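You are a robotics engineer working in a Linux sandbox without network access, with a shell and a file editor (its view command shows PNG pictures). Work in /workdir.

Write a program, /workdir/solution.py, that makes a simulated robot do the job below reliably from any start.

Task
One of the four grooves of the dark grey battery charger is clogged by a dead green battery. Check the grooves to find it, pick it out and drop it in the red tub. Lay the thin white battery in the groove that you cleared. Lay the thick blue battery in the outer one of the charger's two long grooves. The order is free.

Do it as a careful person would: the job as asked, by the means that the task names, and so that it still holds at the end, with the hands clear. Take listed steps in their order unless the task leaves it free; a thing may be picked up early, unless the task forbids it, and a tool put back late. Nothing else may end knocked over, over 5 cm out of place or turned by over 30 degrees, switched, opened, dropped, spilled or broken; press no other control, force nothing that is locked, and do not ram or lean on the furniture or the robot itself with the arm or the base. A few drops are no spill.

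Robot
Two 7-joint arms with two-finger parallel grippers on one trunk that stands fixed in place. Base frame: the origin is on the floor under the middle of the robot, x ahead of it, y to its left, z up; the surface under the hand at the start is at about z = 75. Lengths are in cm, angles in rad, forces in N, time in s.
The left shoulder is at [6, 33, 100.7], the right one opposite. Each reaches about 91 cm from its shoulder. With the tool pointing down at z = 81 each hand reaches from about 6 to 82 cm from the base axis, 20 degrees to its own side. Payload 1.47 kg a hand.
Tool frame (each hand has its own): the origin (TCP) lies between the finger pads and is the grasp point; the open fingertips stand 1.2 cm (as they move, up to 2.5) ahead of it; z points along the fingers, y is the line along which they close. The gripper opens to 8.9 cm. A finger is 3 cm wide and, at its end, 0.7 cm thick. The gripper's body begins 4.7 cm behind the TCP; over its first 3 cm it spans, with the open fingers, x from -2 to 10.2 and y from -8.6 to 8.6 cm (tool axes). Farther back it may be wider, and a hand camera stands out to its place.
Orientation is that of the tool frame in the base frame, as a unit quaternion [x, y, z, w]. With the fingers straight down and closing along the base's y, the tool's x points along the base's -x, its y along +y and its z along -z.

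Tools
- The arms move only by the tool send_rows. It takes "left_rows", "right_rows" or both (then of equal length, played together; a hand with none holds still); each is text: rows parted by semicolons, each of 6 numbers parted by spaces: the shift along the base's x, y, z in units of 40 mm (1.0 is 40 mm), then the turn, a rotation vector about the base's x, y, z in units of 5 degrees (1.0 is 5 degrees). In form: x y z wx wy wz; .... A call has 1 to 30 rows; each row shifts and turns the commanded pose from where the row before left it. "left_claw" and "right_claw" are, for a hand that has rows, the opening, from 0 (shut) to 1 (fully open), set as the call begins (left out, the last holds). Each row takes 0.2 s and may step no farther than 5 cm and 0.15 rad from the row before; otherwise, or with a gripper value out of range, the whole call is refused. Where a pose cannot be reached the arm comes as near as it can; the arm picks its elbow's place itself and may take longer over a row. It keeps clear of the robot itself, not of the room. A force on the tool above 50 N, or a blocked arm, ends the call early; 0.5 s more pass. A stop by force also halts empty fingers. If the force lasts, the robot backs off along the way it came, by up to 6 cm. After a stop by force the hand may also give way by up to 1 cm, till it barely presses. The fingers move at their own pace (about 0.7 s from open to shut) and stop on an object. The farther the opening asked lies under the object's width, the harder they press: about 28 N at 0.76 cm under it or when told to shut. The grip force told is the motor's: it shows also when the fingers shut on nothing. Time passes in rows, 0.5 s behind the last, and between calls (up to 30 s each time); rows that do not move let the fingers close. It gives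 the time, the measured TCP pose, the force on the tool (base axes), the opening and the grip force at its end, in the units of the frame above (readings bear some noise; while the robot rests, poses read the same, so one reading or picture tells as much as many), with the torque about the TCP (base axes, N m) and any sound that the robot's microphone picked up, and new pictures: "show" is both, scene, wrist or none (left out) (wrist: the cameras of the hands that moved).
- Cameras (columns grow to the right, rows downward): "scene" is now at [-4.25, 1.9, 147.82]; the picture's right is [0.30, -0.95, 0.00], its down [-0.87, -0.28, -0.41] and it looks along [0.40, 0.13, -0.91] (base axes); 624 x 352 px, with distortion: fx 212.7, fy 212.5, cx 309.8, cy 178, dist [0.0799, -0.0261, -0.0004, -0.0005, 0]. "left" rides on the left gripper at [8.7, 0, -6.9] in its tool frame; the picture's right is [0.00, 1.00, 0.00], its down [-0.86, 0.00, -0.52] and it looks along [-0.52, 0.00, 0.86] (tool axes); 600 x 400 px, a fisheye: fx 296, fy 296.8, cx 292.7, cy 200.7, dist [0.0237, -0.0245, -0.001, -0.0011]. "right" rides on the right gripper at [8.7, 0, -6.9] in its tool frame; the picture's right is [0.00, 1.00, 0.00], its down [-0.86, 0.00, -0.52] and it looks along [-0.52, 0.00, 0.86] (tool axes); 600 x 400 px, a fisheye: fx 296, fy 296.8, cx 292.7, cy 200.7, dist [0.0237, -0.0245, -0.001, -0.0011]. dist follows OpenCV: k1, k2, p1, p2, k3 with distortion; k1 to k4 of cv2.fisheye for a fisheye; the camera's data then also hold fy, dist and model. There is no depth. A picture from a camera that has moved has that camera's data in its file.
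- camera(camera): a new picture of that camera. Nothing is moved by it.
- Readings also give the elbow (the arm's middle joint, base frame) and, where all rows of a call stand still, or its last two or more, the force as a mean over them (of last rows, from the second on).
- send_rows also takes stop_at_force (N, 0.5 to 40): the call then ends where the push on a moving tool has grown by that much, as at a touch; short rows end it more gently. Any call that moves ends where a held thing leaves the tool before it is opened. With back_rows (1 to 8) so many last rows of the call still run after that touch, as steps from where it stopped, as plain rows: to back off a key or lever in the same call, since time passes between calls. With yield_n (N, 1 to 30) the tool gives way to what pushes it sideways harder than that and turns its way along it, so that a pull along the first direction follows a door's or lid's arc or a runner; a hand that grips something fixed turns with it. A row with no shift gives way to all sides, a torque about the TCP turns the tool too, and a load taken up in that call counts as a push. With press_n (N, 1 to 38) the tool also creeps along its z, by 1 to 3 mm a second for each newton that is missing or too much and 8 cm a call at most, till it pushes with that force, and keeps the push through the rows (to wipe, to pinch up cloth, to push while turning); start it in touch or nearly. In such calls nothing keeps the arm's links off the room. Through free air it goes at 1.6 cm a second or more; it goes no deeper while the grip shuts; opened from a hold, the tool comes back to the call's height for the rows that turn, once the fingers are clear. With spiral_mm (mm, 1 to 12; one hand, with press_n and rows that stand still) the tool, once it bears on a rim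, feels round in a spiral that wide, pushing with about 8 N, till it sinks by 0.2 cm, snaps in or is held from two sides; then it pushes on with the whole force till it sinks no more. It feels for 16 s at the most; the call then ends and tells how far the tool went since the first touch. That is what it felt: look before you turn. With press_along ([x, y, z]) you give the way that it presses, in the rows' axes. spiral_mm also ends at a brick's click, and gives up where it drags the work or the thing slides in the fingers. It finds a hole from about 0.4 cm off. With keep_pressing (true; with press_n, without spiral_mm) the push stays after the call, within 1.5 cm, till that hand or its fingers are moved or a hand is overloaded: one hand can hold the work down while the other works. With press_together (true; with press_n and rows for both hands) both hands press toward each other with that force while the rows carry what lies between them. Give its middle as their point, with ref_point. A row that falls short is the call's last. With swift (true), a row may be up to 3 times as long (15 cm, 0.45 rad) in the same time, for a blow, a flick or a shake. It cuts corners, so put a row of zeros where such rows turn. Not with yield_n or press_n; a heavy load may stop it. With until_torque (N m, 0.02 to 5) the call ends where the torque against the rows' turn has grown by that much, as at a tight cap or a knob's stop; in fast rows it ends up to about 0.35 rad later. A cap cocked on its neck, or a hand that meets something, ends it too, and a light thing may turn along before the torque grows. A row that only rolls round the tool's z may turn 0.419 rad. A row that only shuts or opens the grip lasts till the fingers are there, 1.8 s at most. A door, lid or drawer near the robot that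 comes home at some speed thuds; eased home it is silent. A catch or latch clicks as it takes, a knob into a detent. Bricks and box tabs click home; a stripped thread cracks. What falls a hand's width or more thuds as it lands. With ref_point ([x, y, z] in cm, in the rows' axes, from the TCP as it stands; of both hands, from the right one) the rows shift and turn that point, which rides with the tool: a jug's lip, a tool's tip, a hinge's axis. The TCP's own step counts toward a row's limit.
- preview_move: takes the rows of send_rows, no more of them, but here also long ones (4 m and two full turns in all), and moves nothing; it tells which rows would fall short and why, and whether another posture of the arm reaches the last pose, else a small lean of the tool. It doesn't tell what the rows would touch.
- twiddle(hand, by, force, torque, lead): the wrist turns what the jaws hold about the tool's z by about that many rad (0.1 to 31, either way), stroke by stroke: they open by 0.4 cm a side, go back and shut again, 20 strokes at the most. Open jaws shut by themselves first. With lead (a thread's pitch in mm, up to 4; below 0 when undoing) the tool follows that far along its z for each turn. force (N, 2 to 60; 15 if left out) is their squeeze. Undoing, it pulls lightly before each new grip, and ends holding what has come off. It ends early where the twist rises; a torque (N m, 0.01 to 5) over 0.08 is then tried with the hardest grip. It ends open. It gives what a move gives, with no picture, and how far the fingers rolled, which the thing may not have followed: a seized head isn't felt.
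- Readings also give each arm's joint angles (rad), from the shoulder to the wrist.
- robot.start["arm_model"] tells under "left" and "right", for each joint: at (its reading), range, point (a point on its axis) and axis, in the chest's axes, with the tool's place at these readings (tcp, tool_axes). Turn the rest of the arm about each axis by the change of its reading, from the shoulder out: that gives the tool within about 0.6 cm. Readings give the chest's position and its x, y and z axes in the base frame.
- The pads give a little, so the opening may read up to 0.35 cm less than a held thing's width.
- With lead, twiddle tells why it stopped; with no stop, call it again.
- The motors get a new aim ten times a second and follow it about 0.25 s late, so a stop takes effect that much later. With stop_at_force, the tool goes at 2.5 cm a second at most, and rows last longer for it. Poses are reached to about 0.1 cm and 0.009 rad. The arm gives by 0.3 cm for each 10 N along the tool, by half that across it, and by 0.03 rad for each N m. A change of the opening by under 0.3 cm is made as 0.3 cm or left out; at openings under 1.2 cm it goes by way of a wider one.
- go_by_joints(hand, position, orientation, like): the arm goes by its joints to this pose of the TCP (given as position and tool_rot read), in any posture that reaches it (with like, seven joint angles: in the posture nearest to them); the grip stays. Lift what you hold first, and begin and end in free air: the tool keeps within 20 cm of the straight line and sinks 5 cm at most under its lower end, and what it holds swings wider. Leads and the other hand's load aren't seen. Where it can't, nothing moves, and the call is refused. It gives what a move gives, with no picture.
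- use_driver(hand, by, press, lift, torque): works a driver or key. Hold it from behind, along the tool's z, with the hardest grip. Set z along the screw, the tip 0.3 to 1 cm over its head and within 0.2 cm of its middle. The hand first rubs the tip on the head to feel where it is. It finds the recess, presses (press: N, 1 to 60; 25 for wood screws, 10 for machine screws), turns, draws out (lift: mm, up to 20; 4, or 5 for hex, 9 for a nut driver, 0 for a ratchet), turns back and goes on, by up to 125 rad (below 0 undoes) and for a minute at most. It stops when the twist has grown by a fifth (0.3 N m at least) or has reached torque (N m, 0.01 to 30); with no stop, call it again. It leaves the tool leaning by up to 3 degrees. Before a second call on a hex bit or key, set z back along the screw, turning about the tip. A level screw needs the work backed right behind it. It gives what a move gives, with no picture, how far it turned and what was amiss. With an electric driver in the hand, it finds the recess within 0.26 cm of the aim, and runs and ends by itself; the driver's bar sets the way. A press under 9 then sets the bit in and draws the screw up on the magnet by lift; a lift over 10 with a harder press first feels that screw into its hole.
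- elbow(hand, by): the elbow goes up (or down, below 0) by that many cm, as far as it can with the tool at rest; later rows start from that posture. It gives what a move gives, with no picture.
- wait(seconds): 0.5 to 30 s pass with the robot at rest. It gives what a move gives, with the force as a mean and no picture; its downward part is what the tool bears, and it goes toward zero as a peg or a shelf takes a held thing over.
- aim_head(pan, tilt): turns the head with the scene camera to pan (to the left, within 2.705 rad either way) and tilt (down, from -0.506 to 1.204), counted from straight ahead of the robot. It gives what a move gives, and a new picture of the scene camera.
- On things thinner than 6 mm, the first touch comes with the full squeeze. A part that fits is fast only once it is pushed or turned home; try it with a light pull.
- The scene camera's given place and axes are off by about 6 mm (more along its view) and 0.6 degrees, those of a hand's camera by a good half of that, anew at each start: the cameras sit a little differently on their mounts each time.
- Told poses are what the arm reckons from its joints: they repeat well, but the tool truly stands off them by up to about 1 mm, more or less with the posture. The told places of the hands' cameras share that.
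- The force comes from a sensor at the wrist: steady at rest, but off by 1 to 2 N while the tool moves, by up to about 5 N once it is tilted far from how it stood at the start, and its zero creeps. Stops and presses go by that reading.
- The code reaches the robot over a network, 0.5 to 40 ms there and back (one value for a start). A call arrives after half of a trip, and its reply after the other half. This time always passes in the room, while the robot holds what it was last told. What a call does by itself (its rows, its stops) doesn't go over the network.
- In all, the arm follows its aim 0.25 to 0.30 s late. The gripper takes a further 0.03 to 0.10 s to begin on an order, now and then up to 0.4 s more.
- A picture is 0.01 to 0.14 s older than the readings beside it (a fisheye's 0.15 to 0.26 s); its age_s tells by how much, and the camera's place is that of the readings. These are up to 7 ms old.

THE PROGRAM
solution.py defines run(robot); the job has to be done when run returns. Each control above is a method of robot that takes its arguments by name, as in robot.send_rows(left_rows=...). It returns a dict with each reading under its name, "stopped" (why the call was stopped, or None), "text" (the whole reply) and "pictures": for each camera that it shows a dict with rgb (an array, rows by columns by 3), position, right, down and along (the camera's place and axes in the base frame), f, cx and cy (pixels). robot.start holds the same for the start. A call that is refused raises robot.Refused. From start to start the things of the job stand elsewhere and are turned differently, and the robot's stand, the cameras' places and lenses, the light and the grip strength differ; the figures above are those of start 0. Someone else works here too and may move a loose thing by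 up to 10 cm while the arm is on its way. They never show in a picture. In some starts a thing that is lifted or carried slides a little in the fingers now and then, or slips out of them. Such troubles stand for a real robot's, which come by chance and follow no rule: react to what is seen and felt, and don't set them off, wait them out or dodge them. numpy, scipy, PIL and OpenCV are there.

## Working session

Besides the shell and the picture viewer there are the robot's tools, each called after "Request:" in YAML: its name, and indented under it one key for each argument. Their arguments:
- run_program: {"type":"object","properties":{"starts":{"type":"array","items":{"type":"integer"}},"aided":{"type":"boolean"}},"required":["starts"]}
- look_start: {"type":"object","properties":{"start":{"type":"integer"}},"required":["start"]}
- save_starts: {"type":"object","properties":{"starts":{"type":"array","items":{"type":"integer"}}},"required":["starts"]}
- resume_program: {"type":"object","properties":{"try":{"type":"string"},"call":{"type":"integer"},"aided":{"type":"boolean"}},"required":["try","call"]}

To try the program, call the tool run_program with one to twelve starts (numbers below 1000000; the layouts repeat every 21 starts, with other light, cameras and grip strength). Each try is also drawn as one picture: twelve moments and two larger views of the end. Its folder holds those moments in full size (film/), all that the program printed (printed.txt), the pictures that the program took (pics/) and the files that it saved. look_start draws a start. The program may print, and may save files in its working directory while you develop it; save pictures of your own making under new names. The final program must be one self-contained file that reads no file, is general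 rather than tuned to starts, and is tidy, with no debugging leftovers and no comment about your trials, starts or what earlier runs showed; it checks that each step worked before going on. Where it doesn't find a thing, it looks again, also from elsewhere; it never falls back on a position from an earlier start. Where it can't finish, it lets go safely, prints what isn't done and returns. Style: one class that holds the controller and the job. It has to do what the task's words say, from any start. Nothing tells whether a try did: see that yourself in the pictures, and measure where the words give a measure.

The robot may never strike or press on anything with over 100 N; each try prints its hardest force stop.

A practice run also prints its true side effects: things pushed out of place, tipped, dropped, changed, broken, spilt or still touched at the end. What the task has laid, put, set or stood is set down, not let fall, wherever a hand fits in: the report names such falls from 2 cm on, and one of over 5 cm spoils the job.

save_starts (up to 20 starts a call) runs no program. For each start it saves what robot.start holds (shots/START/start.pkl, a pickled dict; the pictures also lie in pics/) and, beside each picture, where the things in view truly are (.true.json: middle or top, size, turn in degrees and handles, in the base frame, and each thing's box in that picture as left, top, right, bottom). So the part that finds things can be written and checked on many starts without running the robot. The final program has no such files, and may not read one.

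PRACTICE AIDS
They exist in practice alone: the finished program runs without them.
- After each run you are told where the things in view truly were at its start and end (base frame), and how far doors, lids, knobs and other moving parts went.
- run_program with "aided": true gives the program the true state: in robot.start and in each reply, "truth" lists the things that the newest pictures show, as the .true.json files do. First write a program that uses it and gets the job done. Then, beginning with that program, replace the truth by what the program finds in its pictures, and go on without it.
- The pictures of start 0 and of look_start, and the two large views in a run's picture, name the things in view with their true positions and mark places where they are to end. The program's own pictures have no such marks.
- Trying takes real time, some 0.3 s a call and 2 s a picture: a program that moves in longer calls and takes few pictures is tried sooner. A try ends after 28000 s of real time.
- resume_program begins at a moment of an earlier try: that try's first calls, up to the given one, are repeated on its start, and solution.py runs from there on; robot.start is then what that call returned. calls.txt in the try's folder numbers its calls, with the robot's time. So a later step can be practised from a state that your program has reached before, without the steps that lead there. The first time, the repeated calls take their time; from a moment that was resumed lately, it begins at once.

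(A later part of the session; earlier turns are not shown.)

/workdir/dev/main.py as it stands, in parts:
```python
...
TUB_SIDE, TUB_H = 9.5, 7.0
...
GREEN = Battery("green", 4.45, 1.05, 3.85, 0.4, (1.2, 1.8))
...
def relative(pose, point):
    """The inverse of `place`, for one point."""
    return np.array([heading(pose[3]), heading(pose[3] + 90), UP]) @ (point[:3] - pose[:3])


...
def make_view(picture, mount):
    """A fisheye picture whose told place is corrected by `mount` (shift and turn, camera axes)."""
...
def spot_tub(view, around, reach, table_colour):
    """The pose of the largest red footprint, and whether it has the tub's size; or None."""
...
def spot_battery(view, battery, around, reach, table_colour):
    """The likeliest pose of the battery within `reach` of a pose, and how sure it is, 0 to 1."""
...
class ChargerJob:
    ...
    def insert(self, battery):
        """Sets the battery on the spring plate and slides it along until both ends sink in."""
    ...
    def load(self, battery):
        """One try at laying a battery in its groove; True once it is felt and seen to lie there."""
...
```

Request:
run_program:
  starts: [4022,4023,4024,4025,4026,4027,4028,4029,4030,4031]

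```text
start 4022: the program ran to its end; ended at 330 s after 156 calls; force stops 0; side effects: none; picture: runs/049_start4022/film.png
truly, at the start (base frame, cm): alkaline AAA battery middle [60.0, -22.0, 78.1], turned 2.0 degrees; tub for used batteries top [29.2, 1.1, 75.2], turned 60.0 degrees; rechargeable AAA battery middle [31.5, -27.8, 75.5], turned 148.0 degrees; charger's right small bay top [59.9, -21.7, 76.8], turned -93.0 degrees; lithium battery middle [30.3, -14.3, 75.8], turned 144.0 degrees; charger's left big bay top [59.5, -10.2, 76.8], turned -93.0 degrees; tub for used batteries middle [29.2, 1.1, 78.5], turned 60.0 degrees; battery spring middle [54.9, 0.6, 77.7], slid to -0.0 (shut 0.0, open 0.3); tray for rechargeables middle [60.0, -35.0, 75.7], turned -94.0 degrees; battery tester middle [56.0, -1.2, 76.7], turned -86.0 degrees; battery spring middle [56.1, -14.1, 77.7], slid to -0.0 (shut 0.0, open 0.3); tray for lithium batteries middle [70.5, -34.0, 75.9], turned -87.0 degrees; battery charger middle [57.0, -15.8, 76.7], turned -93.0 degrees
truly, at the end (base frame, cm): alkaline AAA battery middle [29.0, 1.0, 75.7], turned -124.0 degrees; tub for used batteries top [29.2, 1.1, 75.2], turned 60.0 degrees; rechargeable AAA battery middle [60.1, -21.7, 77.3], turned -3.0 degrees; charger's right small bay top [60.0, -21.7, 76.8], turned -93.0 degrees; lithium battery middle [59.6, -10.2, 77.6], turned -3.0 degrees; charger's left big bay top [59.5, -10.2, 76.8], turned -93.0 degrees; battery spring middle [56.1, -14.1, 77.7], slid to -0.0 (shut 0.0, open 0.3); battery spring middle [56.1, -10.1, 77.7], slid to 0.19 (shut 0.0, open 0.3); battery charger middle [57.0, -15.8, 76.7], turned -93.0 degrees; battery spring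 middle [57.2, -3.2, 77.4], slid to -0.0 (shut 0.0, open 0.3); battery spring middle [54.9, 0.6, 77.7], slid to -0.0 (shut 0.0, open 0.3); battery tester middle [56.0, -1.2, 76.7], turned -86.0 degrees; tray for rechargeables middle [60.0, -35.0, 75.7], turned -94.0 degrees; tub for used batteries middle [29.2, 1.1, 78.5], turned 60.0 degrees; plus key middle [32.7, 74.9, 76.9], slid to -0.0 (shut 0.0, open 0.1); power key middle [34.9, 78.5, 76.9], slid to -0.0 (shut 0.0, open 0.1)
truly, parts that move: battery spring slides from 0 (shut) to 3 (open) mm: -0 at the start, -0 to 2 on the way, -0 at the end; plus key slides from 0 (shut) to 1 (open) mm: -0 at the start, -0 to -0 on the way, -0 at the end; power key slides from 0 (shut) to 1 (open) mm: -0 at the start, -0 to -0 on the way, -0 at the end; minus key slides from 0 (shut) to 1 (open) mm: -0 at the start, -0 to -0 on the way, -0 at the end; timer key slides from 0 (shut) to 1 (open) mm: -0 at the start, -0 to -0 on the way, -0 at the end; clean key slides from 0 (shut) to 1 (open) mm: -0 at the start, -0 to -0 on the way, -0 at the end; lock key slides from 0 (shut) to 1 (open) mm: -0 at the start, -0 to -0 on the way, -0 at the end

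start 4023: the program ran to its end; ended at 322 s after 156 calls; force stops 0; side effects: none; picture: runs/049_start4023/film.png
truly, at the start (base frame, cm): alkaline AAA battery middle [60.0, -22.0, 78.1], turned 2.0 degrees; tub for used batteries top [34.7, 17.9, 75.2], turned -148.0 degrees; rechargeable AAA battery middle [30.9, -20.9, 75.5], turned 149.0 degrees; charger's right small bay top [59.9, -21.7, 76.8], turned -93.0 degrees; lithium battery middle [31.8, 0.2, 75.8], turned -35.0 degrees; charger's left big bay top [59.5, -10.2, 76.8], turned -93.0 degrees; tub for used batteries middle [34.7, 17.9, 78.5], turned -148.0 degrees; battery spring middle [54.9, 0.6, 77.7], slid to -0.0 (shut 0.0, open 0.3); battery tester middle [56.0, -1.2, 76.7], turned -86.0 degrees; battery spring middle [56.3, -10.1, 77.7], slid to -0.0 (shut 0.0, open 0.3); battery spring middle [56.1, -14.1, 77.7], slid to -0.0 (shut 0.0, open 0.3); eraser middle [71.0, -0.5, 75.6], turned -65.0 degrees; battery charger middle [57.0, -15.8, 76.7], turned -93.0 degrees; tray for rechargeables middle [60.0, -35.0, 75.7], turned -94.0 degrees
truly, at the end (base frame, cm): alkaline AAA battery middle [34.7, 17.7, 75.7], turned -122.0 degrees; tub for used batteries top [34.7, 17.9, 75.2], turned -148.0 degrees; rechargeable AAA battery middle [60.1, -21.6, 77.3], turned -3.0 degrees; charger's right small bay top [60.0, -21.7, 76.8], turned -93.0 degrees; lithium battery middle [59.6, -10.1, 77.6], turned -3.0 degrees; charger's left big bay top [59.5, -10.2, 76.8], turned -93.0 degrees; battery spring middle [56.2, -14.1, 77.7], slid to -0.0 (shut 0.0, open 0.3); battery spring middle [58.0, -18.1, 77.4], slid to -0.0 (shut 0.0, open 0.3); battery spring middle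 [56.2, -10.1, 77.7], slid to 0.19 (shut 0.0, open 0.3); battery charger middle [57.1, -15.8, 76.7], turned -93.0 degrees; battery spring middle [57.2, -3.2, 77.4], slid to -0.0 (shut 0.0, open 0.3); battery spring middle [54.9, 0.6, 77.7], slid to -0.0 (shut 0.0, open 0.3); battery tester middle [56.0, -1.2, 76.7], turned -86.0 degrees; tray for rechargeables middle [60.0, -35.0, 75.7], turned -94.0 degrees; tray for lithium batteries middle [70.5, -34.0, 75.9], turned -87.0 degrees; gold remote middle [33.5, 78.2, 75.9], turned -28.0 degrees
truly, parts that move: battery spring slides from 0 (shut) to 3 (open) mm: -0 at the start, -0 to 1.9 on the way, -0 at the end; minus key slides from 0 (shut) to 1 (open) mm: -0 at the start, -0 to -0 on the way, -0 at the end; plus key slides from 0 (shut) to 1 (open) mm: -0 at the start, -0 to -0 on the way, -0 at the end; timer key slides from 0 (shut) to 1 (open) mm: -0 at the start, -0 to -0 on the way, -0 at the end; clean key slides from 0 (shut) to 1 (open) mm: -0 at the start, -0 to -0 on the way, -0 at the end; lock key slides from 0 (shut) to 1 (open) mm: -0 at the start, -0 to -0 on the way, -0 at the end

start 4024: the program ran to its end; ended at 315 s after 158 calls; force stops 0; side effects: none; picture: runs/049_start4024/film.png
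truly, at the start (base frame, cm): alkaline AAA battery middle [60.0, -17.0, 78.1], turned 2.0 degrees; tub for used batteries top [42.4, 28.3, 75.2], turned -58.0 degrees; rechargeable AAA battery middle [40.0, -20.9, 75.5], turned 60.0 degrees; charger's right small bay top [59.9, -16.7, 76.8], turned -93.0 degrees; lithium battery middle [29.9, -6.8, 75.8], turned -19.0 degrees; charger's left big bay top [59.5, -5.2, 76.8], turned -93.0 degrees; battery charger middle [57.0, -10.8, 76.7], turned -93.0 degrees; tray for rechargeables middle [60.0, -30.0, 75.7], turned -94.0 degrees; tub for used batteries middle [42.4, 28.3, 78.5], turned -58.0 degrees; battery tester middle [56.0, 3.8, 76.7], turned -86.0 degrees; tray for lithium batteries middle [70.5, -29.0, 75.9], turned -87.0 degrees
truly, at the end (base frame, cm): alkaline AAA battery middle [42.9, 28.9, 75.7], turned -121.0 degrees; tub for used batteries top [42.4, 28.3, 75.2], turned -58.0 degrees; rechargeable AAA battery middle [60.1, -16.5, 77.3], turned -3.0 degrees; charger's right small bay top [60.0, -16.7, 76.8], turned -93.0 degrees; lithium battery middle [59.6, -5.1, 77.6], turned -3.0 degrees; charger's left big bay top [59.5, -5.2, 76.8], turned -93.0 degrees; battery spring middle [58.0, -13.0, 77.4], slid to -0.0 (shut 0.0, open 0.3); battery spring middle [56.2, -9.1, 77.7], slid to -0.0 (shut 0.0, open 0.3); battery charger middle [57.1, -10.8, 76.7], turned -93.0 degrees; battery spring middle [56.2, -5.0, 77.7], slid to 0.19 (shut 0.0, open 0.3); tray for rechargeables middle [60.0, -30.0, 75.7], turned -94.0 degrees; battery spring middle [57.2, 1.8, 77.4], slid to -0.0 (shut 0.0, open 0.3); battery spring middle [54.9, 5.6, 77.7], slid to -0.0 (shut 0.0, open 0.3); battery tester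 middle [56.0, 3.8, 76.7], turned -86.0 degrees; tray for lithium batteries middle [70.5, -29.0, 75.9], turned -87.0 degrees; minus key middle [31.1, 80.8, 76.9], slid to -0.0 (shut 0.0, open 0.1)
truly, parts that move: minus key slides from 0 (shut) to 1 (open) mm: -0 at the start, -0 to -0 on the way, -0 at the end; plus key slides from 0 (shut) to 1 (open) mm: -0 at the start, -0 to -0 on the way, -0 at the end; fan key slides from 0 (shut) to 1 (open) mm: -0 at the start, -0 to -0 on the way, -0 at the end; mode key slides from 0 (shut) to 1 (open) mm: -0 at the start, -0 to -0 on the way, -0 at the end; power key slides from 0 (shut) to 1 (open) mm: -0 at the start, -0 to -0 on the way, -0 at the end; battery spring slides from 0 (shut) to 3 (open) mm: -0 at the start, -0 to 2.1 on the way, -0 at the end; battery cover slides from 0 (shut) to 54 (open) mm: 0 at the start, 0 to 0 on the way, 0 at the end

start 4025: the program ran to its end; ended at 310 s after 153 calls; force stops 0; side effects: none; picture: runs/049_start4025/film.png
truly, at the start (base frame, cm): alkaline AAA battery middle [65.0, -22.0, 78.1], turned 2.0 degrees; tub for used batteries top [41.7, 25.6, 75.2], turned -34.0 degrees; rechargeable AAA battery middle [48.0, -21.2, 75.5], turned 43.0 degrees; charger's right small bay top [64.9, -21.7, 76.8], turned -93.0 degrees; lithium battery middle [36.9, -2.2, 75.8], turned -152.0 degrees; charger's left big bay top [64.5, -10.2, 76.8], turned -93.0 degrees; tub for used batteries middle [41.7, 25.6, 78.5], turned -34.0 degrees; battery charger middle [62.0, -15.8, 76.7], turned -93.0 degrees; battery tester middle [61.0, -1.2, 76.7], turned -86.0 degrees; tray for rechargeables middle [65.0, -35.0, 75.7], turned -94.0 degrees
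truly, at the end (base frame, cm): alkaline AAA battery middle [42.3, 25.0, 75.7], turned -124.0 degrees; tub for used batteries top [41.7, 25.6, 75.2], turned -34.0 degrees; rechargeable AAA battery middle [65.0, -21.7, 77.3], turned -3.0 degrees; charger's right small bay top [65.0, -21.7, 76.8], turned -93.0 degrees; lithium battery middle [64.6, -10.3, 77.6], turned -3.0 degrees; charger's left big bay top [64.5, -10.3, 76.8], turned -93.0 degrees; battery spring middle [61.1, -14.1, 77.7], slid to -0.0 (shut 0.0, open 0.3); battery spring middle [61.2, -10.1, 77.7], slid to 0.19 (shut 0.0, open 0.3); battery charger middle [62.0, -15.8, 76.7], turned -93.0 degrees; battery spring middle [62.2, -3.2, 77.4], slid to -0.0 (shut 0.0, open 0.3); battery spring middle [59.9, 0.6, 77.7], slid to -0.0 (shut 0.0, open 0.3); battery tester middle [61.0, -1.2, 76.7], turned -86.0 degrees; tray for rechargeables middle [65.0, -35.0, 75.7], turned -94.0 degrees; minus key middle [36.1, 75.8, 76.9], slid to -0.0 (shut 0.0, open 0.1); gold remote middle [38.5, 78.2, 75.9], turned -28.0 degrees; tray for lithium batteries middle [75.5, -34.0, 75.9], turned -87.0 degrees
truly, parts that move: minus key slides from 0 (shut) to 1 (open) mm: -0 at the start, -0 to -0 on the way, -0 at the end; battery spring slides from 0 (shut) to 3 (open) mm: -0 at the start, -0 to 2 on the way, -0 at the end; plus key slides from 0 (shut) to 1 (open) mm: -0 at the start, -0 to -0 on the way, -0 at the end; battery cover slides from 0 (shut) to 54 (open) mm: 0 at the start, 0 to 0 on the way, 0 at the end

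start 4026: the program ran to its end; ended at 326 s after 163 calls; force stops 0; side effects: none; picture: runs/049_start4026/film.png
truly, at the start (base frame, cm): alkaline AAA battery middle [65.0, -12.0, 78.1], turned 2.0 degrees; tub for used batteries top [51.1, 33.5, 75.2], turned 13.0 degrees; rechargeable AAA battery middle [37.0, -17.4, 75.5], turned 98.0 degrees; charger's right small bay top [64.9, -11.7, 76.8], turned -93.0 degrees; lithium battery middle [37.5, -2.1, 75.8], turned -52.0 degrees; charger's left big bay top [64.5, -0.2, 76.8], turned -93.0 degrees; tub for used batteries middle [51.1, 33.5, 78.5], turned 13.0 degrees; battery charger middle [62.0, -5.8, 76.7], turned -93.0 degrees; battery tester middle [61.0, 8.8, 76.7], turned -86.0 degrees; tray for rechargeables middle [65.0, -25.0, 75.7], turned -94.0 degrees
truly, at the end (base frame, cm): alkaline AAA battery middle [53.6, 37.3, 77.4], turned 64.0 degrees; tub for used batteries top [51.1, 33.5, 75.2], turned 13.0 degrees; rechargeable AAA battery middle [65.1, -11.6, 77.3], turned -3.0 degrees; charger's right small bay top [65.0, -11.7, 76.8], turned -93.0 degrees; lithium battery middle [64.6, -0.1, 77.6], turned -3.0 degrees; charger's left big bay top [64.5, -0.2, 76.8], turned -93.0 degrees; battery spring middle [62.6, -11.6, 77.4], slid to 0.19 (shut 0.0, open 0.3); battery spring middle [63.0, -8.1, 77.4], slid to -0.0 (shut 0.0, open 0.3); battery spring middle [61.1, -4.1, 77.7], slid to -0.0 (shut 0.0, open 0.3); tray for rechargeables middle [65.0, -25.0, 75.7], turned -94.0 degrees; battery charger middle [62.0, -5.8, 76.7], turned -93.0 degrees; battery spring middle [61.2, -0.1, 77.7], slid to 0.19 (shut 0.0, open 0.3); battery spring middle [62.2, 6.8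, 77.4], slid to -0.0 (shut 0.0, open 0.3); tray for lithium batteries middle [75.5, -24.0, 75.9], turned -87.0 degrees; battery spring middle [59.9, 10.6, 77.7], slid to -0.0 (shut 0.0, open 0.3); battery tester middle [61.0, 8.8, 76.7], turned -86.0 degrees
truly, parts that move: minus key slides from 0 (shut) to 1 (open) mm: -0 at the start, -0 to -0 on the way, -0 at the end; plus key slides from 0 (shut) to 1 (open) mm: -0 at the start, -0 to -0 on the way, -0 at the end; battery spring slides from 0 (shut) to 3 (open) mm: -0 at the start, -0 to 2 on the way, -0 at the end

start 4027: the program ran to its end; ended at 333 s after 161 calls; force stops 0; side effects: none; picture: runs/049_start4027/film.png
truly, at the start (base frame, cm): alkaline AAA battery middle [60.0, -17.0, 78.1], turned 2.0 degrees; tub for used batteries top [25.9, 28.7, 75.2], turned 15.0 degrees; rechargeable AAA battery middle [33.6, -18.1, 75.5], turned 111.0 degrees; charger's right small bay top [59.9, -16.7, 76.8], turned -93.0 degrees; lithium battery middle [27.2, -4.0, 75.8], turned 154.0 degrees; charger's left big bay top [59.5, -5.2, 76.8], turned -93.0 degrees; battery charger middle [57.0, -10.8, 76.7], turned -93.0 degrees; tray for rechargeables middle [60.0, -30.0, 75.7], turned -94.0 degrees; battery tester middle [56.0, 3.8, 76.7], turned -86.0 degrees; tub for used batteries middle [25.9, 28.7, 78.5], turned 15.0 degrees
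truly, at the end (base frame, cm): alkaline AAA battery middle [25.3, 28.6, 75.7], turned -106.0 degrees; tub for used batteries top [25.9, 28.7, 75.2], turned 15.0 degrees; rechargeable AAA battery middle [60.1, -16.6, 77.3], turned -3.0 degrees; charger's right small bay top [60.0, -16.7, 76.8], turned -93.0 degrees; lithium battery middle [59.6, -5.2, 77.6], turned -3.0 degrees; charger's left big bay top [59.5, -5.3, 76.8], turned -93.0 degrees; battery spring middle [58.0, -13.1, 77.4], slid to -0.0 (shut 0.0, open 0.3); battery spring middle [56.2, -9.1, 77.7], slid to -0.0 (shut 0.0, open 0.3); battery charger middle [57.1, -10.8, 76.7], turned -93.0 degrees; battery spring middle [56.2, -5.1, 77.7], slid to 0.19 (shut 0.0, open 0.3); tray for rechargeables middle [60.0, -30.0, 75.7], turned -94.0 degrees; battery spring middle [57.2, 1.8, 77.4], slid to -0.0 (shut 0.0, open 0.3); battery spring middle [54.9, 5.6, 77.7], slid to -0.0 (shut 0.0, open 0.3); battery tester middle [56.0, 3.8, 76.7], turned -86.0 degrees; tray for lithium batteries middle [70.5, -29.0, 75.9], turned -87.0 degrees; minus key middle [31.1, 80.8, 76.9], slid to -0.0 (shut 0.0, open 0.1)
truly, parts that move: minus key slides from 0 (shut) to 1 (open) mm: -0 at the start, -0 to -0 on the way, -0 at the end; plus key slides from 0 (shut) to 1 (open) mm: -0 at the start, -0 to -0 on the way, -0 at the end; mode key slides from 0 (shut) to 1 (open) mm: -0 at the start, -0 to -0 on the way, -0 at the end; power key slides from 0 (shut) to 1 (open) mm: -0 at the start, -0 to -0 on the way, -0 at the end; battery spring slides from 0 (shut) to 3 (open) mm: -0 at the start, -0 to 2 on the way, -0 at the end; battery cover slides from 0 (shut) to 54 (open) mm: 0 at the start, 0 to 0 on the way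, 0 at the end

start 4028: the program ran to its end; ended at 312 s after 157 calls; force stops 0; side effects: none; picture: runs/049_start4028/film.png
truly, at the start (base frame, cm): alkaline AAA battery middle [60.0, -17.0, 78.1], turned 2.0 degrees; tub for used batteries top [32.1, 27.9, 75.2], turned -23.0 degrees; rechargeable AAA battery middle [31.7, -24.6, 75.5], turned -86.0 degrees; charger's right small bay top [59.9, -16.7, 76.8], turned -93.0 degrees; lithium battery middle [35.7, -6.6, 75.8], turned 27.0 degrees; charger's left big bay top [59.5, -5.2, 76.8], turned -93.0 degrees; tub for used batteries middle [32.1, 27.9, 78.5], turned -23.0 degrees; battery tester middle [56.0, 3.8, 76.7], turned -86.0 degrees; battery charger middle [57.0, -10.8, 76.7], turned -93.0 degrees; tray for rechargeables middle [60.0, -30.0, 75.7], turned -94.0 degrees
truly, at the end (base frame, cm): alkaline AAA battery middle [32.0, 27.8, 75.7], turned -113.0 degrees; tub for used batteries top [32.1, 27.9, 75.2], turned -23.0 degrees; rechargeable AAA battery middle [60.1, -16.7, 77.3], turned -3.0 degrees; charger's right small bay top [60.0, -16.7, 76.8], turned -93.0 degrees; lithium battery middle [59.6, -5.1, 77.6], turned -3.0 degrees; charger's left big bay top [59.5, -5.2, 76.8], turned -93.0 degrees; battery spring middle [58.0, -13.1, 77.4], slid to -0.0 (shut 0.0, open 0.3); battery spring middle [56.1, -9.1, 77.7], slid to -0.0 (shut 0.0, open 0.3); battery charger middle [57.0, -10.8, 76.7], turned -93.0 degrees; battery spring middle [56.2, -5.1, 77.7], slid to 0.19 (shut 0.0, open 0.3); tray for rechargeables middle [60.0, -30.0, 75.7], turned -94.0 degrees; battery spring middle [57.2, 1.8, 77.4], slid to -0.0 (shut 0.0, open 0.3); battery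 spring middle [54.9, 5.6, 77.7], slid to -0.0 (shut 0.0, open 0.3); battery tester middle [56.0, 3.8, 76.7], turned -86.0 degrees; tray for lithium batteries middle [70.5, -29.0, 75.9], turned -87.0 degrees; gold remote middle [33.5, 83.2, 75.9], turned -28.0 degrees
truly, parts that move: battery spring slides from 0 (shut) to 3 (open) mm: -0 at the start, -0 to 2 on the way, -0 at the end; battery cover slides from 0 (shut) to 54 (open) mm: 0 at the start, 0 to 0 on the way, 0 at the end

start 4029: the program ran to its end; ended at 298 s after 153 calls; force stops 0; side effects: none; picture: runs/049_start4029/film.png
truly, at the start (base frame, cm): alkaline AAA battery middle [60.0, -12.0, 78.1], turned 2.0 degrees; tub for used batteries top [37.0, 29.2, 75.2], turned 62.0 degrees; rechargeable AAA battery middle [28.5, -12.7, 75.5], turned 24.0 degrees; charger's right small bay top [59.9, -11.7, 76.8], turned -93.0 degrees; lithium battery middle [34.4, -2.6, 75.8], turned 20.0 degrees; charger's left big bay top [59.5, -0.2, 76.8], turned -93.0 degrees; battery spring middle [56.1, -4.1, 77.7], slid to -0.0 (shut 0.0, open 0.3); battery charger middle [57.0, -5.8, 76.7], turned -93.0 degrees; battery spring middle [56.3, -0.1, 77.7], slid to -0.0 (shut 0.0, open 0.3); tray for rechargeables middle [60.0, -25.0, 75.7], turned -94.0 degrees; tub for used batteries middle [37.0, 29.2, 78.5], turned 62.0 degrees; battery spring middle [54.9, 10.6, 77.7], slid to -0.0 (shut 0.0, open 0.3); battery tester middle [56.0, 8.8, 76.7], turned -86.0 degrees; tray for lithium batteries middle [70.5, -24.0, 75.9], turned -87.0 degrees; battery charger cord middle [76.4, -3.9, 75.8]
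truly, at the end (base frame, cm): alkaline AAA battery middle [37.6, 28.8, 75.7], turned -121.0 degrees; tub for used batteries top [37.0, 29.2, 75.2], turned 61.0 degrees; rechargeable AAA battery middle [60.1, -11.6, 77.3], turned -3.0 degrees; charger's right small bay top [60.0, -11.7, 76.8], turned -93.0 degrees; lithium battery middle [59.6, -0.1, 77.6], turned -3.0 degrees; charger's left big bay top [59.5, -0.2, 76.8], turned -93.0 degrees; battery spring middle [58.0, -8.1, 77.4], slid to -0.0 (shut 0.0, open 0.3); tray for rechargeables middle [60.0, -25.0, 75.7], turned -94.0 degrees; battery spring middle [56.1, -4.1, 77.7], slid to -0.0 (shut 0.0, open 0.3); battery charger middle [57.0, -5.8, 76.7], turned -93.0 degrees; battery spring middle [56.1, -0.1, 77.7], slid to 0.19 (shut 0.0, open 0.3); tray for lithium batteries middle [70.5, -24.0, 75.9], turned -87.0 degrees; battery spring middle [57.2, 6.8, 77.4], slid to -0.0 (shut 0.0, open 0.3); battery spring middle [54.9, 10.6, 77.7], slid to -0.0 (shut 0.0, open 0.3); battery tester middle [56.0, 8.8, 76.7], turned -86.0 degrees; plus key middle [32.7, 84.9, 76.9], slid to -0.0 (shut 0.0, open 0.1)
truly, parts that move: battery spring slides from 0 (shut) to 3 (open) mm: -0 at the start, -0 to 2.1 on the way, -0 at the end; plus key slides from 0 (shut) to 1 (open) mm: -0 at the start, -0 to -0 on the way, -0 at the end

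start 4030: the program ran to its end; ended at 319 s after 157 calls; force stops 0; side effects: none; picture: runs/049_start4030/film.png
truly, at the start (base frame, cm): alkaline AAA battery middle [60.0, -17.0, 78.1], turned 2.0 degrees; tub for used batteries top [32.2, 34.0, 75.2], turned 125.0 degrees; rechargeable AAA battery middle [45.2, -22.0, 75.5], turned 139.0 degrees; charger's right small bay top [59.9, -16.7, 76.8], turned -93.0 degrees; lithium battery middle [41.1, 0.5, 75.8], turned 21.0 degrees; charger's left big bay top [59.5, -5.2, 76.8], turned -93.0 degrees; tray for rechargeables middle [60.0, -30.0, 75.7], turned -94.0 degrees; battery spring middle [56.1, -9.1, 77.7], slid to -0.0 (shut 0.0, open 0.3); battery charger middle [57.0, -10.8, 76.7], turned -93.0 degrees; tub for used batteries middle [32.2, 34.0, 78.5], turned 125.0 degrees; battery spring middle [56.3, -5.1, 77.7], slid to -0.0 (shut 0.0, open 0.3); battery tester middle [56.0, 3.8, 76.7], turned -86.0 degrees; tray for lithium batteries middle [70.5, -29.0, 75.9], turned -87.0 degrees
truly, at the end (base frame, cm): alkaline AAA battery middle [32.4, 34.5, 75.7], turned -112.0 degrees; tub for used batteries top [32.2, 34.0, 75.2], turned 125.0 degrees; rechargeable AAA battery middle [60.1, -16.7, 77.3], turned -3.0 degrees; charger's right small bay top [60.0, -16.7, 76.8], turned -93.0 degrees; lithium battery middle [59.6, -5.1, 77.6], turned -3.0 degrees; charger's left big bay top [59.5, -5.2, 76.8], turned -93.0 degrees; battery spring middle [58.0, -13.1, 77.4], slid to -0.0 (shut 0.0, open 0.3); battery spring middle [56.1, -9.1, 77.7], slid to -0.0 (shut 0.0, open 0.3); battery charger middle [57.0, -10.8, 76.7], turned -93.0 degrees; battery spring middle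 [56.1, -5.1, 77.7], slid to 0.19 (shut 0.0, open 0.3); tray for rechargeables middle [60.0, -30.0, 75.7], turned -94.0 degrees; battery spring middle [57.2, 1.8, 77.4], slid to -0.0 (shut 0.0, open 0.3); battery spring middle [54.9, 5.6, 77.7], slid to -0.0 (shut 0.0, open 0.3); battery tester middle [56.0, 3.8, 76.7], turned -86.0 degrees; tray for lithium batteries middle [70.5, -29.0, 75.9], turned -87.0 degrees; minus key middle [31.1, 80.8, 76.9], slid to -0.0 (shut 0.0, open 0.1)
truly, parts that move: battery spring slides from 0 (shut) to 3 (open) mm: -0 at the start, -0 to 2.1 on the way, -0 at the end; minus key slides from 0 (shut) to 1 (open) mm: -0 at the start, -0 to -0 on the way, -0 at the end; plus key slides from 0 (shut) to 1 (open) mm: -0 at the start, -0 to -0 on the way, -0 at the end; fan key slides from 0 (shut) to 1 (open) mm: -0 at the start, -0 to -0 on the way, -0 at the end; mode key slides from 0 (shut) to 1 (open) mm: -0 at the start, -0 to -0 on the way, -0 at the end; power key slides from 0 (shut) to 1 (open) mm: -0 at the start, -0 to -0 on the way, -0 at the end; battery cover slides from 0 (shut) to 54 (open) mm: 0 at the start, 0 to 0 on the way, 0 at the end

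start 4031: the program ran to its end; ended at 287 s after 146 calls; force stops 0; side effects: none; picture: runs/049_start4031/film.png
truly, at the start (base frame, cm): alkaline AAA battery middle [60.0, -12.0, 78.1], turned 2.0 degrees; tub for used batteries top [47.0, 27.0, 75.2], turned 75.0 degrees; rechargeable AAA battery middle [31.0, -14.8, 75.5], turned -80.0 degrees; charger's right small bay top [59.9, -11.7, 76.8], turned -93.0 degrees; lithium battery middle [30.5, 0.0, 75.8], turned -120.0 degrees; charger's left big bay top [59.5, -0.2, 76.8], turned -93.0 degrees; tub for used batteries middle [47.0, 27.0, 78.5], turned 75.0 degrees; battery tester middle [56.0, 8.8, 76.7], turned -86.0 degrees; battery charger middle [57.0, -5.8, 76.7], turned -93.0 degrees; eraser middle [71.0, 9.5, 75.6], turned -65.0 degrees
truly, at the end (base frame, cm): alkaline AAA battery middle [47.5, 27.8, 75.7], turned -125.0 degrees; tub for used batteries top [47.0, 27.0, 75.2], turned 75.0 degrees; rechargeable AAA battery middle [60.0, -11.6, 77.3], turned -3.0 degrees; charger's right small bay top [59.9, -11.7, 76.8], turned -93.0 degrees; lithium battery middle [59.6, -0.1, 77.6], turned -3.0 degrees; charger's left big bay top [59.5, -0.2, 76.8], turned -93.0 degrees; battery spring middle [57.9, -8.1, 77.4], slid to -0.0 (shut 0.0, open 0.3); battery spring middle [56.1, -4.1, 77.7], slid to -0.0 (shut 0.0, open 0.3); tray for rechargeables middle [60.0, -25.0, 75.7], turned -94.0 degrees; battery charger middle [57.0, -5.8, 76.7], turned -93.0 degrees; battery spring middle [56.1, -0.1, 77.7], slid to 0.19 (shut 0.0, open 0.3); tray for lithium batteries middle [70.5, -24.0, 75.9], turned -87.0 degrees; battery spring middle [57.2, 6.8, 77.4], slid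 to -0.0 (shut 0.0, open 0.3); battery spring middle [54.9, 10.6, 77.7], slid to -0.0 (shut 0.0, open 0.3); battery tester middle [56.0, 8.8, 76.7], turned -86.0 degrees
truly, parts that move: battery spring slides from 0 (shut) to 3 (open) mm: -0 at the start, -0 to 2 on the way, -0 at the end
```

```bash
cd /workdir && for d in runs/048_* runs/049_*; do echo "$d: $(cat $d/printed.txt | tr '\n' '|')"; done; ls runs/049_start4026/pics runs/049_start4026/film; cut -c1-150 runs/049_start4026/calls.txt | sed -n 28,75p
```

```text
runs/048_start4011: 
runs/048_start4012: 
runs/048_start4013: 
runs/048_start4014: 
runs/048_start4015: 
runs/048_start4016: 
runs/048_start4017: 
runs/048_start4018: 
runs/048_start4019: 
runs/048_start4020: 
runs/048_start4021: 
runs/049_start4022: 
runs/049_start4023: 
runs/049_start4024: 
runs/049_start4025: 
runs/049_start4026: 
runs/049_start4027: 
runs/049_start4028: 
runs/049_start4029: 
runs/049_start4030: 
runs/049_start4031: 
runs/049_start4026/film:
00_0s.png
01_21s.png
02_39s.png
03_66s.png
04_86s.png
05_105s.png
06_129s.png
07_159s.png
08_188s.png
09_239s.png
10_281s.png
11_326s.png

runs/049_start4026/pics:
000_left.json
000_left.png
000_right.json
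000_right.png
000_scene.json
000_scene.png
006_right.json
006_right.png
009_right.json
009_right.png
011_right.json
011_right.png
014_right.json
014_right.png
016_right.json
016_right.png
019_right.json
019_right.png
027_right.json
027_right.png
030_right.json
030_right.png
032_right.json
032_right.png
035_right.json
035_right.png
037_right.json
037_right.png
040_right.json
040_right.png
044_right.json
044_right.png
055_right.json
055_right.png
062_right.json
062_right.png
065_right.json
065_right.png
067_right.json
067_right.png
069_right.json
069_right.png
072_right.json
072_right.png
074_right.json
074_right.png
077_right.json
077_right.png
079_right.json
079_right.png
082_right.json
082_right.png
086_right.json
086_right.png
096_right.json
096_right.png
128_right.json
128_right.png
130_right.json
130_right.png
142_right.json
142_right.png
144_right.json
144_right.png
146_right.json
146_right.png
149_right.json
149_right.png
152_right.json
152_right.png
160_right.json
160_right.png
181_right.json
181_right.png
184_right.json
184_right.png
195_right.json
195_right.png
28 56.1 s send_rows
29 56.1 s camera
30 60.1 s send_rows
31 60.1 s camera
32 65.6 s send_rows
33 67.4 s send_rows
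34 67.4 s camera
35 69.4 s send_rows
36 73.7 s send_rows
37 75.5 s send_rows
38 77.0 s send_rows
39 79.4 s send_rows
40 81.0 s send_rows
41 85.9 s send_rows
42 85.9 s camera
43 87.7 s send_rows
44 90.2 s send_rows
45 92.0 s send_rows
46 93.9 s send_rows
47 95.5 s send_rows
48 95.5 s camera
49 97.1 s send_rows
50 97.1 s camera
51 98.8 s send_rows
52 98.8 s camera
53 102.2 s send_rows
54 102.2 s camera
55 105.3 s send_rows
56 105.3 s camera
57 109.1 s send_rows
58 109.1 s camera
59 112.8 s send_rows
60 112.9 s camera
61 118.7 s send_rows
62 118.7 s camera
63 122.5 s send_rows
64 122.5 s camera
65 129.4 s send_rows
66 132.2 s send_rows
67 132.2 s camera
68 134.7 s send_rows
69 138.8 s send_rows
70 140.6 s send_rows
71 142.5 s send_rows
72 149.1 s send_rows
73 151.1 s send_rows
74 153.4 s send_rows
75 153.4 s camera
```

View /workdir/runs/049_start4026/film.png

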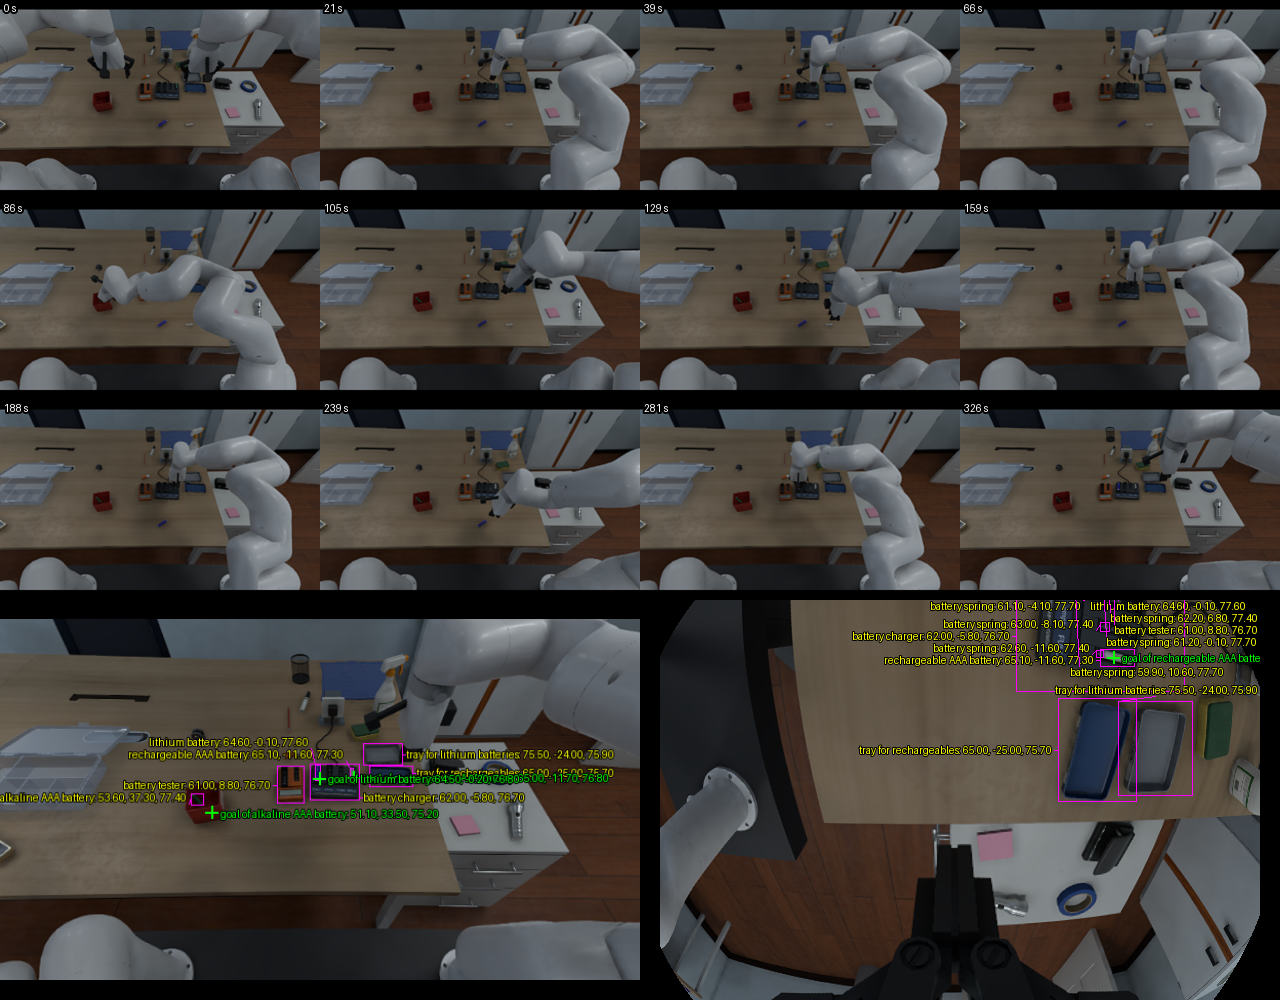

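```bash
cd /workdir && python3 - <<'E'
from PIL import Image
d='runs/049_start4026/pics/'
ims=[Image.open(d+f'{n:03d}_right.png') for n in (55,62,65,67)]
W=Image.new('RGB',(1200,800))
for k,i in enumerate(ims): W.paste(i,(600*(k%2),400*(k//2)))
W.save('dev/v1.png')
E
```

```text
(no output)
```

View /workdir/dev/v1.png

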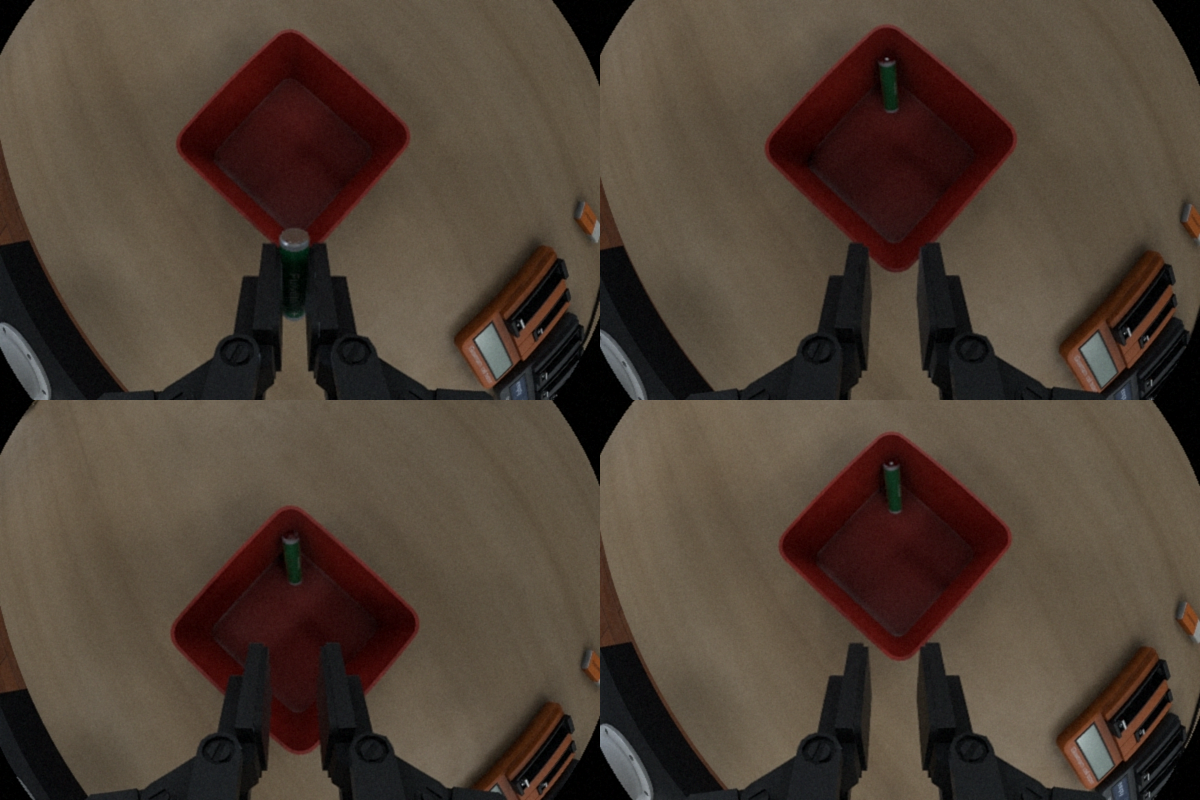

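```bash
cd /workdir && cat runs/049_start4026/pics/062_right.json | head -c 900; echo; cat > dev/t_tub.py <<'E'
import sys,json,numpy as np
sys.path.insert(0,'dev')
from main import *
from PIL import Image
def pic(d,n):
    j=json.load(open(f'{d}/{n:03d}_right.json'))
    p={k:np.array(v) if isinstance(v,list) else v for k,v in j.items()}
    p['rgb']=np.array(Image.open(f'{d}/{n:03d}_right.png').convert('RGB'))
    return p
d='runs/049_start4026/pics'
v0=make_view(pic(d,6),np.zeros(6)); tc=np.median(v0.rgb[20:200,120:480].reshape(-1,3),0)
tub=np.array([51.1,33.5,75,13.])
for n in (62,65,67):
    v=make_view(pic(d,n),np.zeros(6))
    pose,s=spot_battery(v,GREEN,np.array([51.1,33.5,75.52,0]),13,tc)
    t=spot_tub(v,tub*[1,1,1,0],20,tc)
    k=(75+TUB_H-v.origin[2])/(pose[2]-v.origin[2]); rim=v.origin+k*(pose[:3]-v.origin)
    print(n,np.round(v.origin,1),np.round(pose,1),round(s,2),'rel',np.round(relative(t[0],pose),2),'at rim',np.round(relative(t[0],rim),2),np.round(t[0],1),t[1])
E
python3 dev/t_tub.py
```

```text
{"position": [49.61, 31.25, 96.66], "right": [0.8258, -0.564, 0.005], "down": [-0.5639, -0.8255, 0.0248], "along": [-0.0099, -0.0233, -0.9997], "f": 296.0, "cx": 292.7, "cy": 200.7, "fy": 296.8, "dist": [0.0237, -0.0245, -0.001, -0.0011], "model": "fisheye", "age_s": 0.18}
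62 [49.6 31.2 96.7] [53.9 37.7 75.5 60.5  0. ] 0.9 rel [-3.49  3.65  0.52] at rim [-1.85  1.92  7.  ] [ 51.1  33.5  75.  -76.8] True
65 [51.  33.4 97. ] [53.6 37.4 75.5 62.4  0. ] 0.8 rel [-3.41  3.54  0.52] at rim [-2.41  2.49  7.  ] [ 51.   33.3  75.  -76.5] True
67 [49.4 31.  97.9] [53.9 37.7 75.5 60.5  0. ] 0.89 rel [-3.4   3.62  0.52] at rim [-1.84  1.92  7.  ] [ 51.1  33.5  75.  -76.6] True
```

```bash
cd /workdir && python3 - <<'E'
from PIL import Image, ImageDraw
import glob
ds=sorted(glob.glob('runs/048_*')+glob.glob('runs/049_*'))
W=Image.new('RGB',(7*220,3*260))
for k,d in enumerate(ds):
    f=sorted(glob.glob(d+'/pics/*_right.png'))[-1]
    im=Image.open(f).convert('RGB').crop((230,70,530,290)).rotate(0).resize((300,220))
    im=im.point(lambda x:min(255,int(255*(x/255)**0.7))).rotate(90,expand=True).resize((220,260))
    ImageDraw.Draw(im).text((4,4),d[-4:],fill=(255,255,0))
    W.paste(im,(220*(k%7),260*(k//7)))
W.save('dev/v2.png')
E
cmp solution.py dev/main.py && cmp solution.py runs/049_start4031/solution.py && echo same
```

```text
same
```

View /workdir/dev/v2.png

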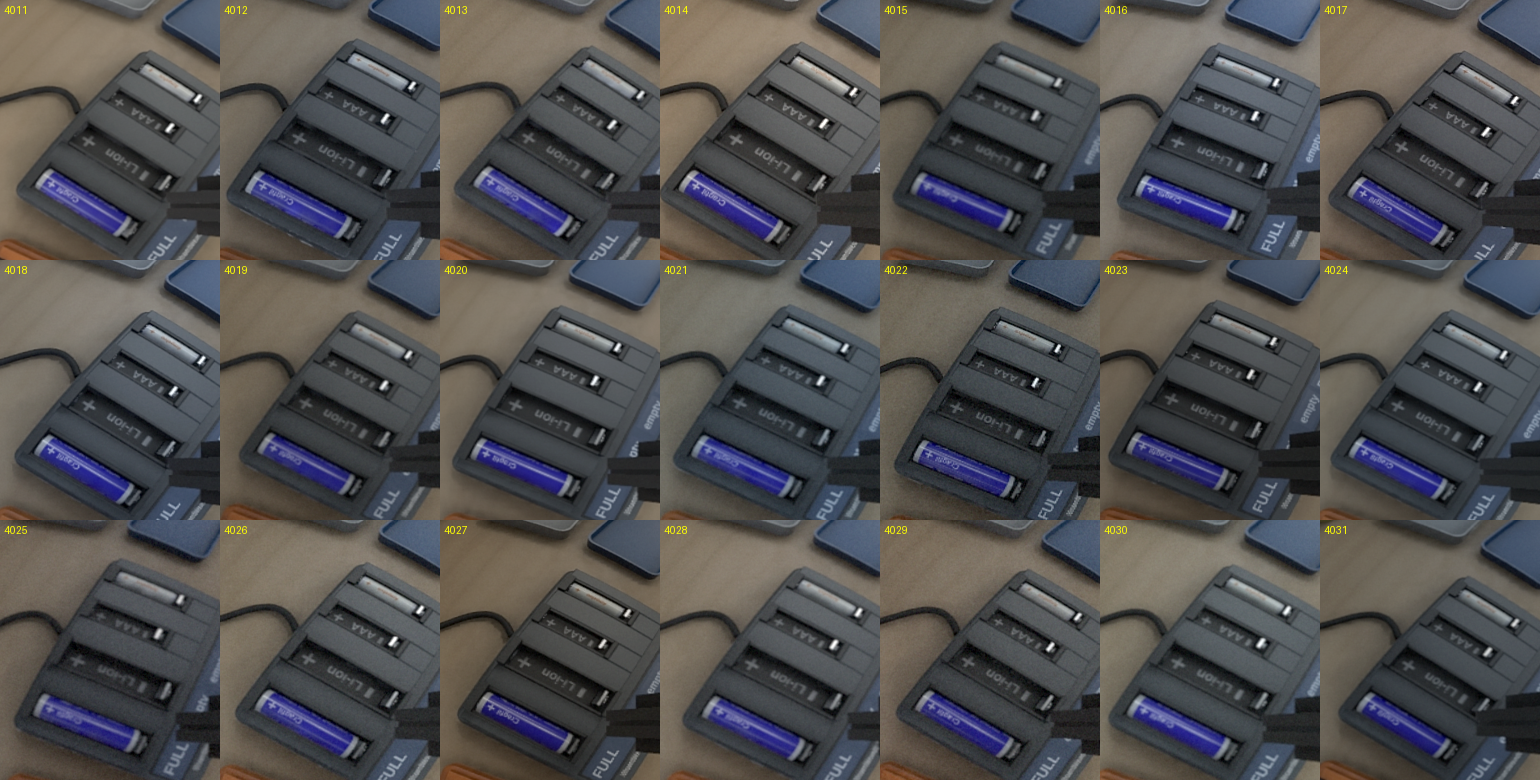

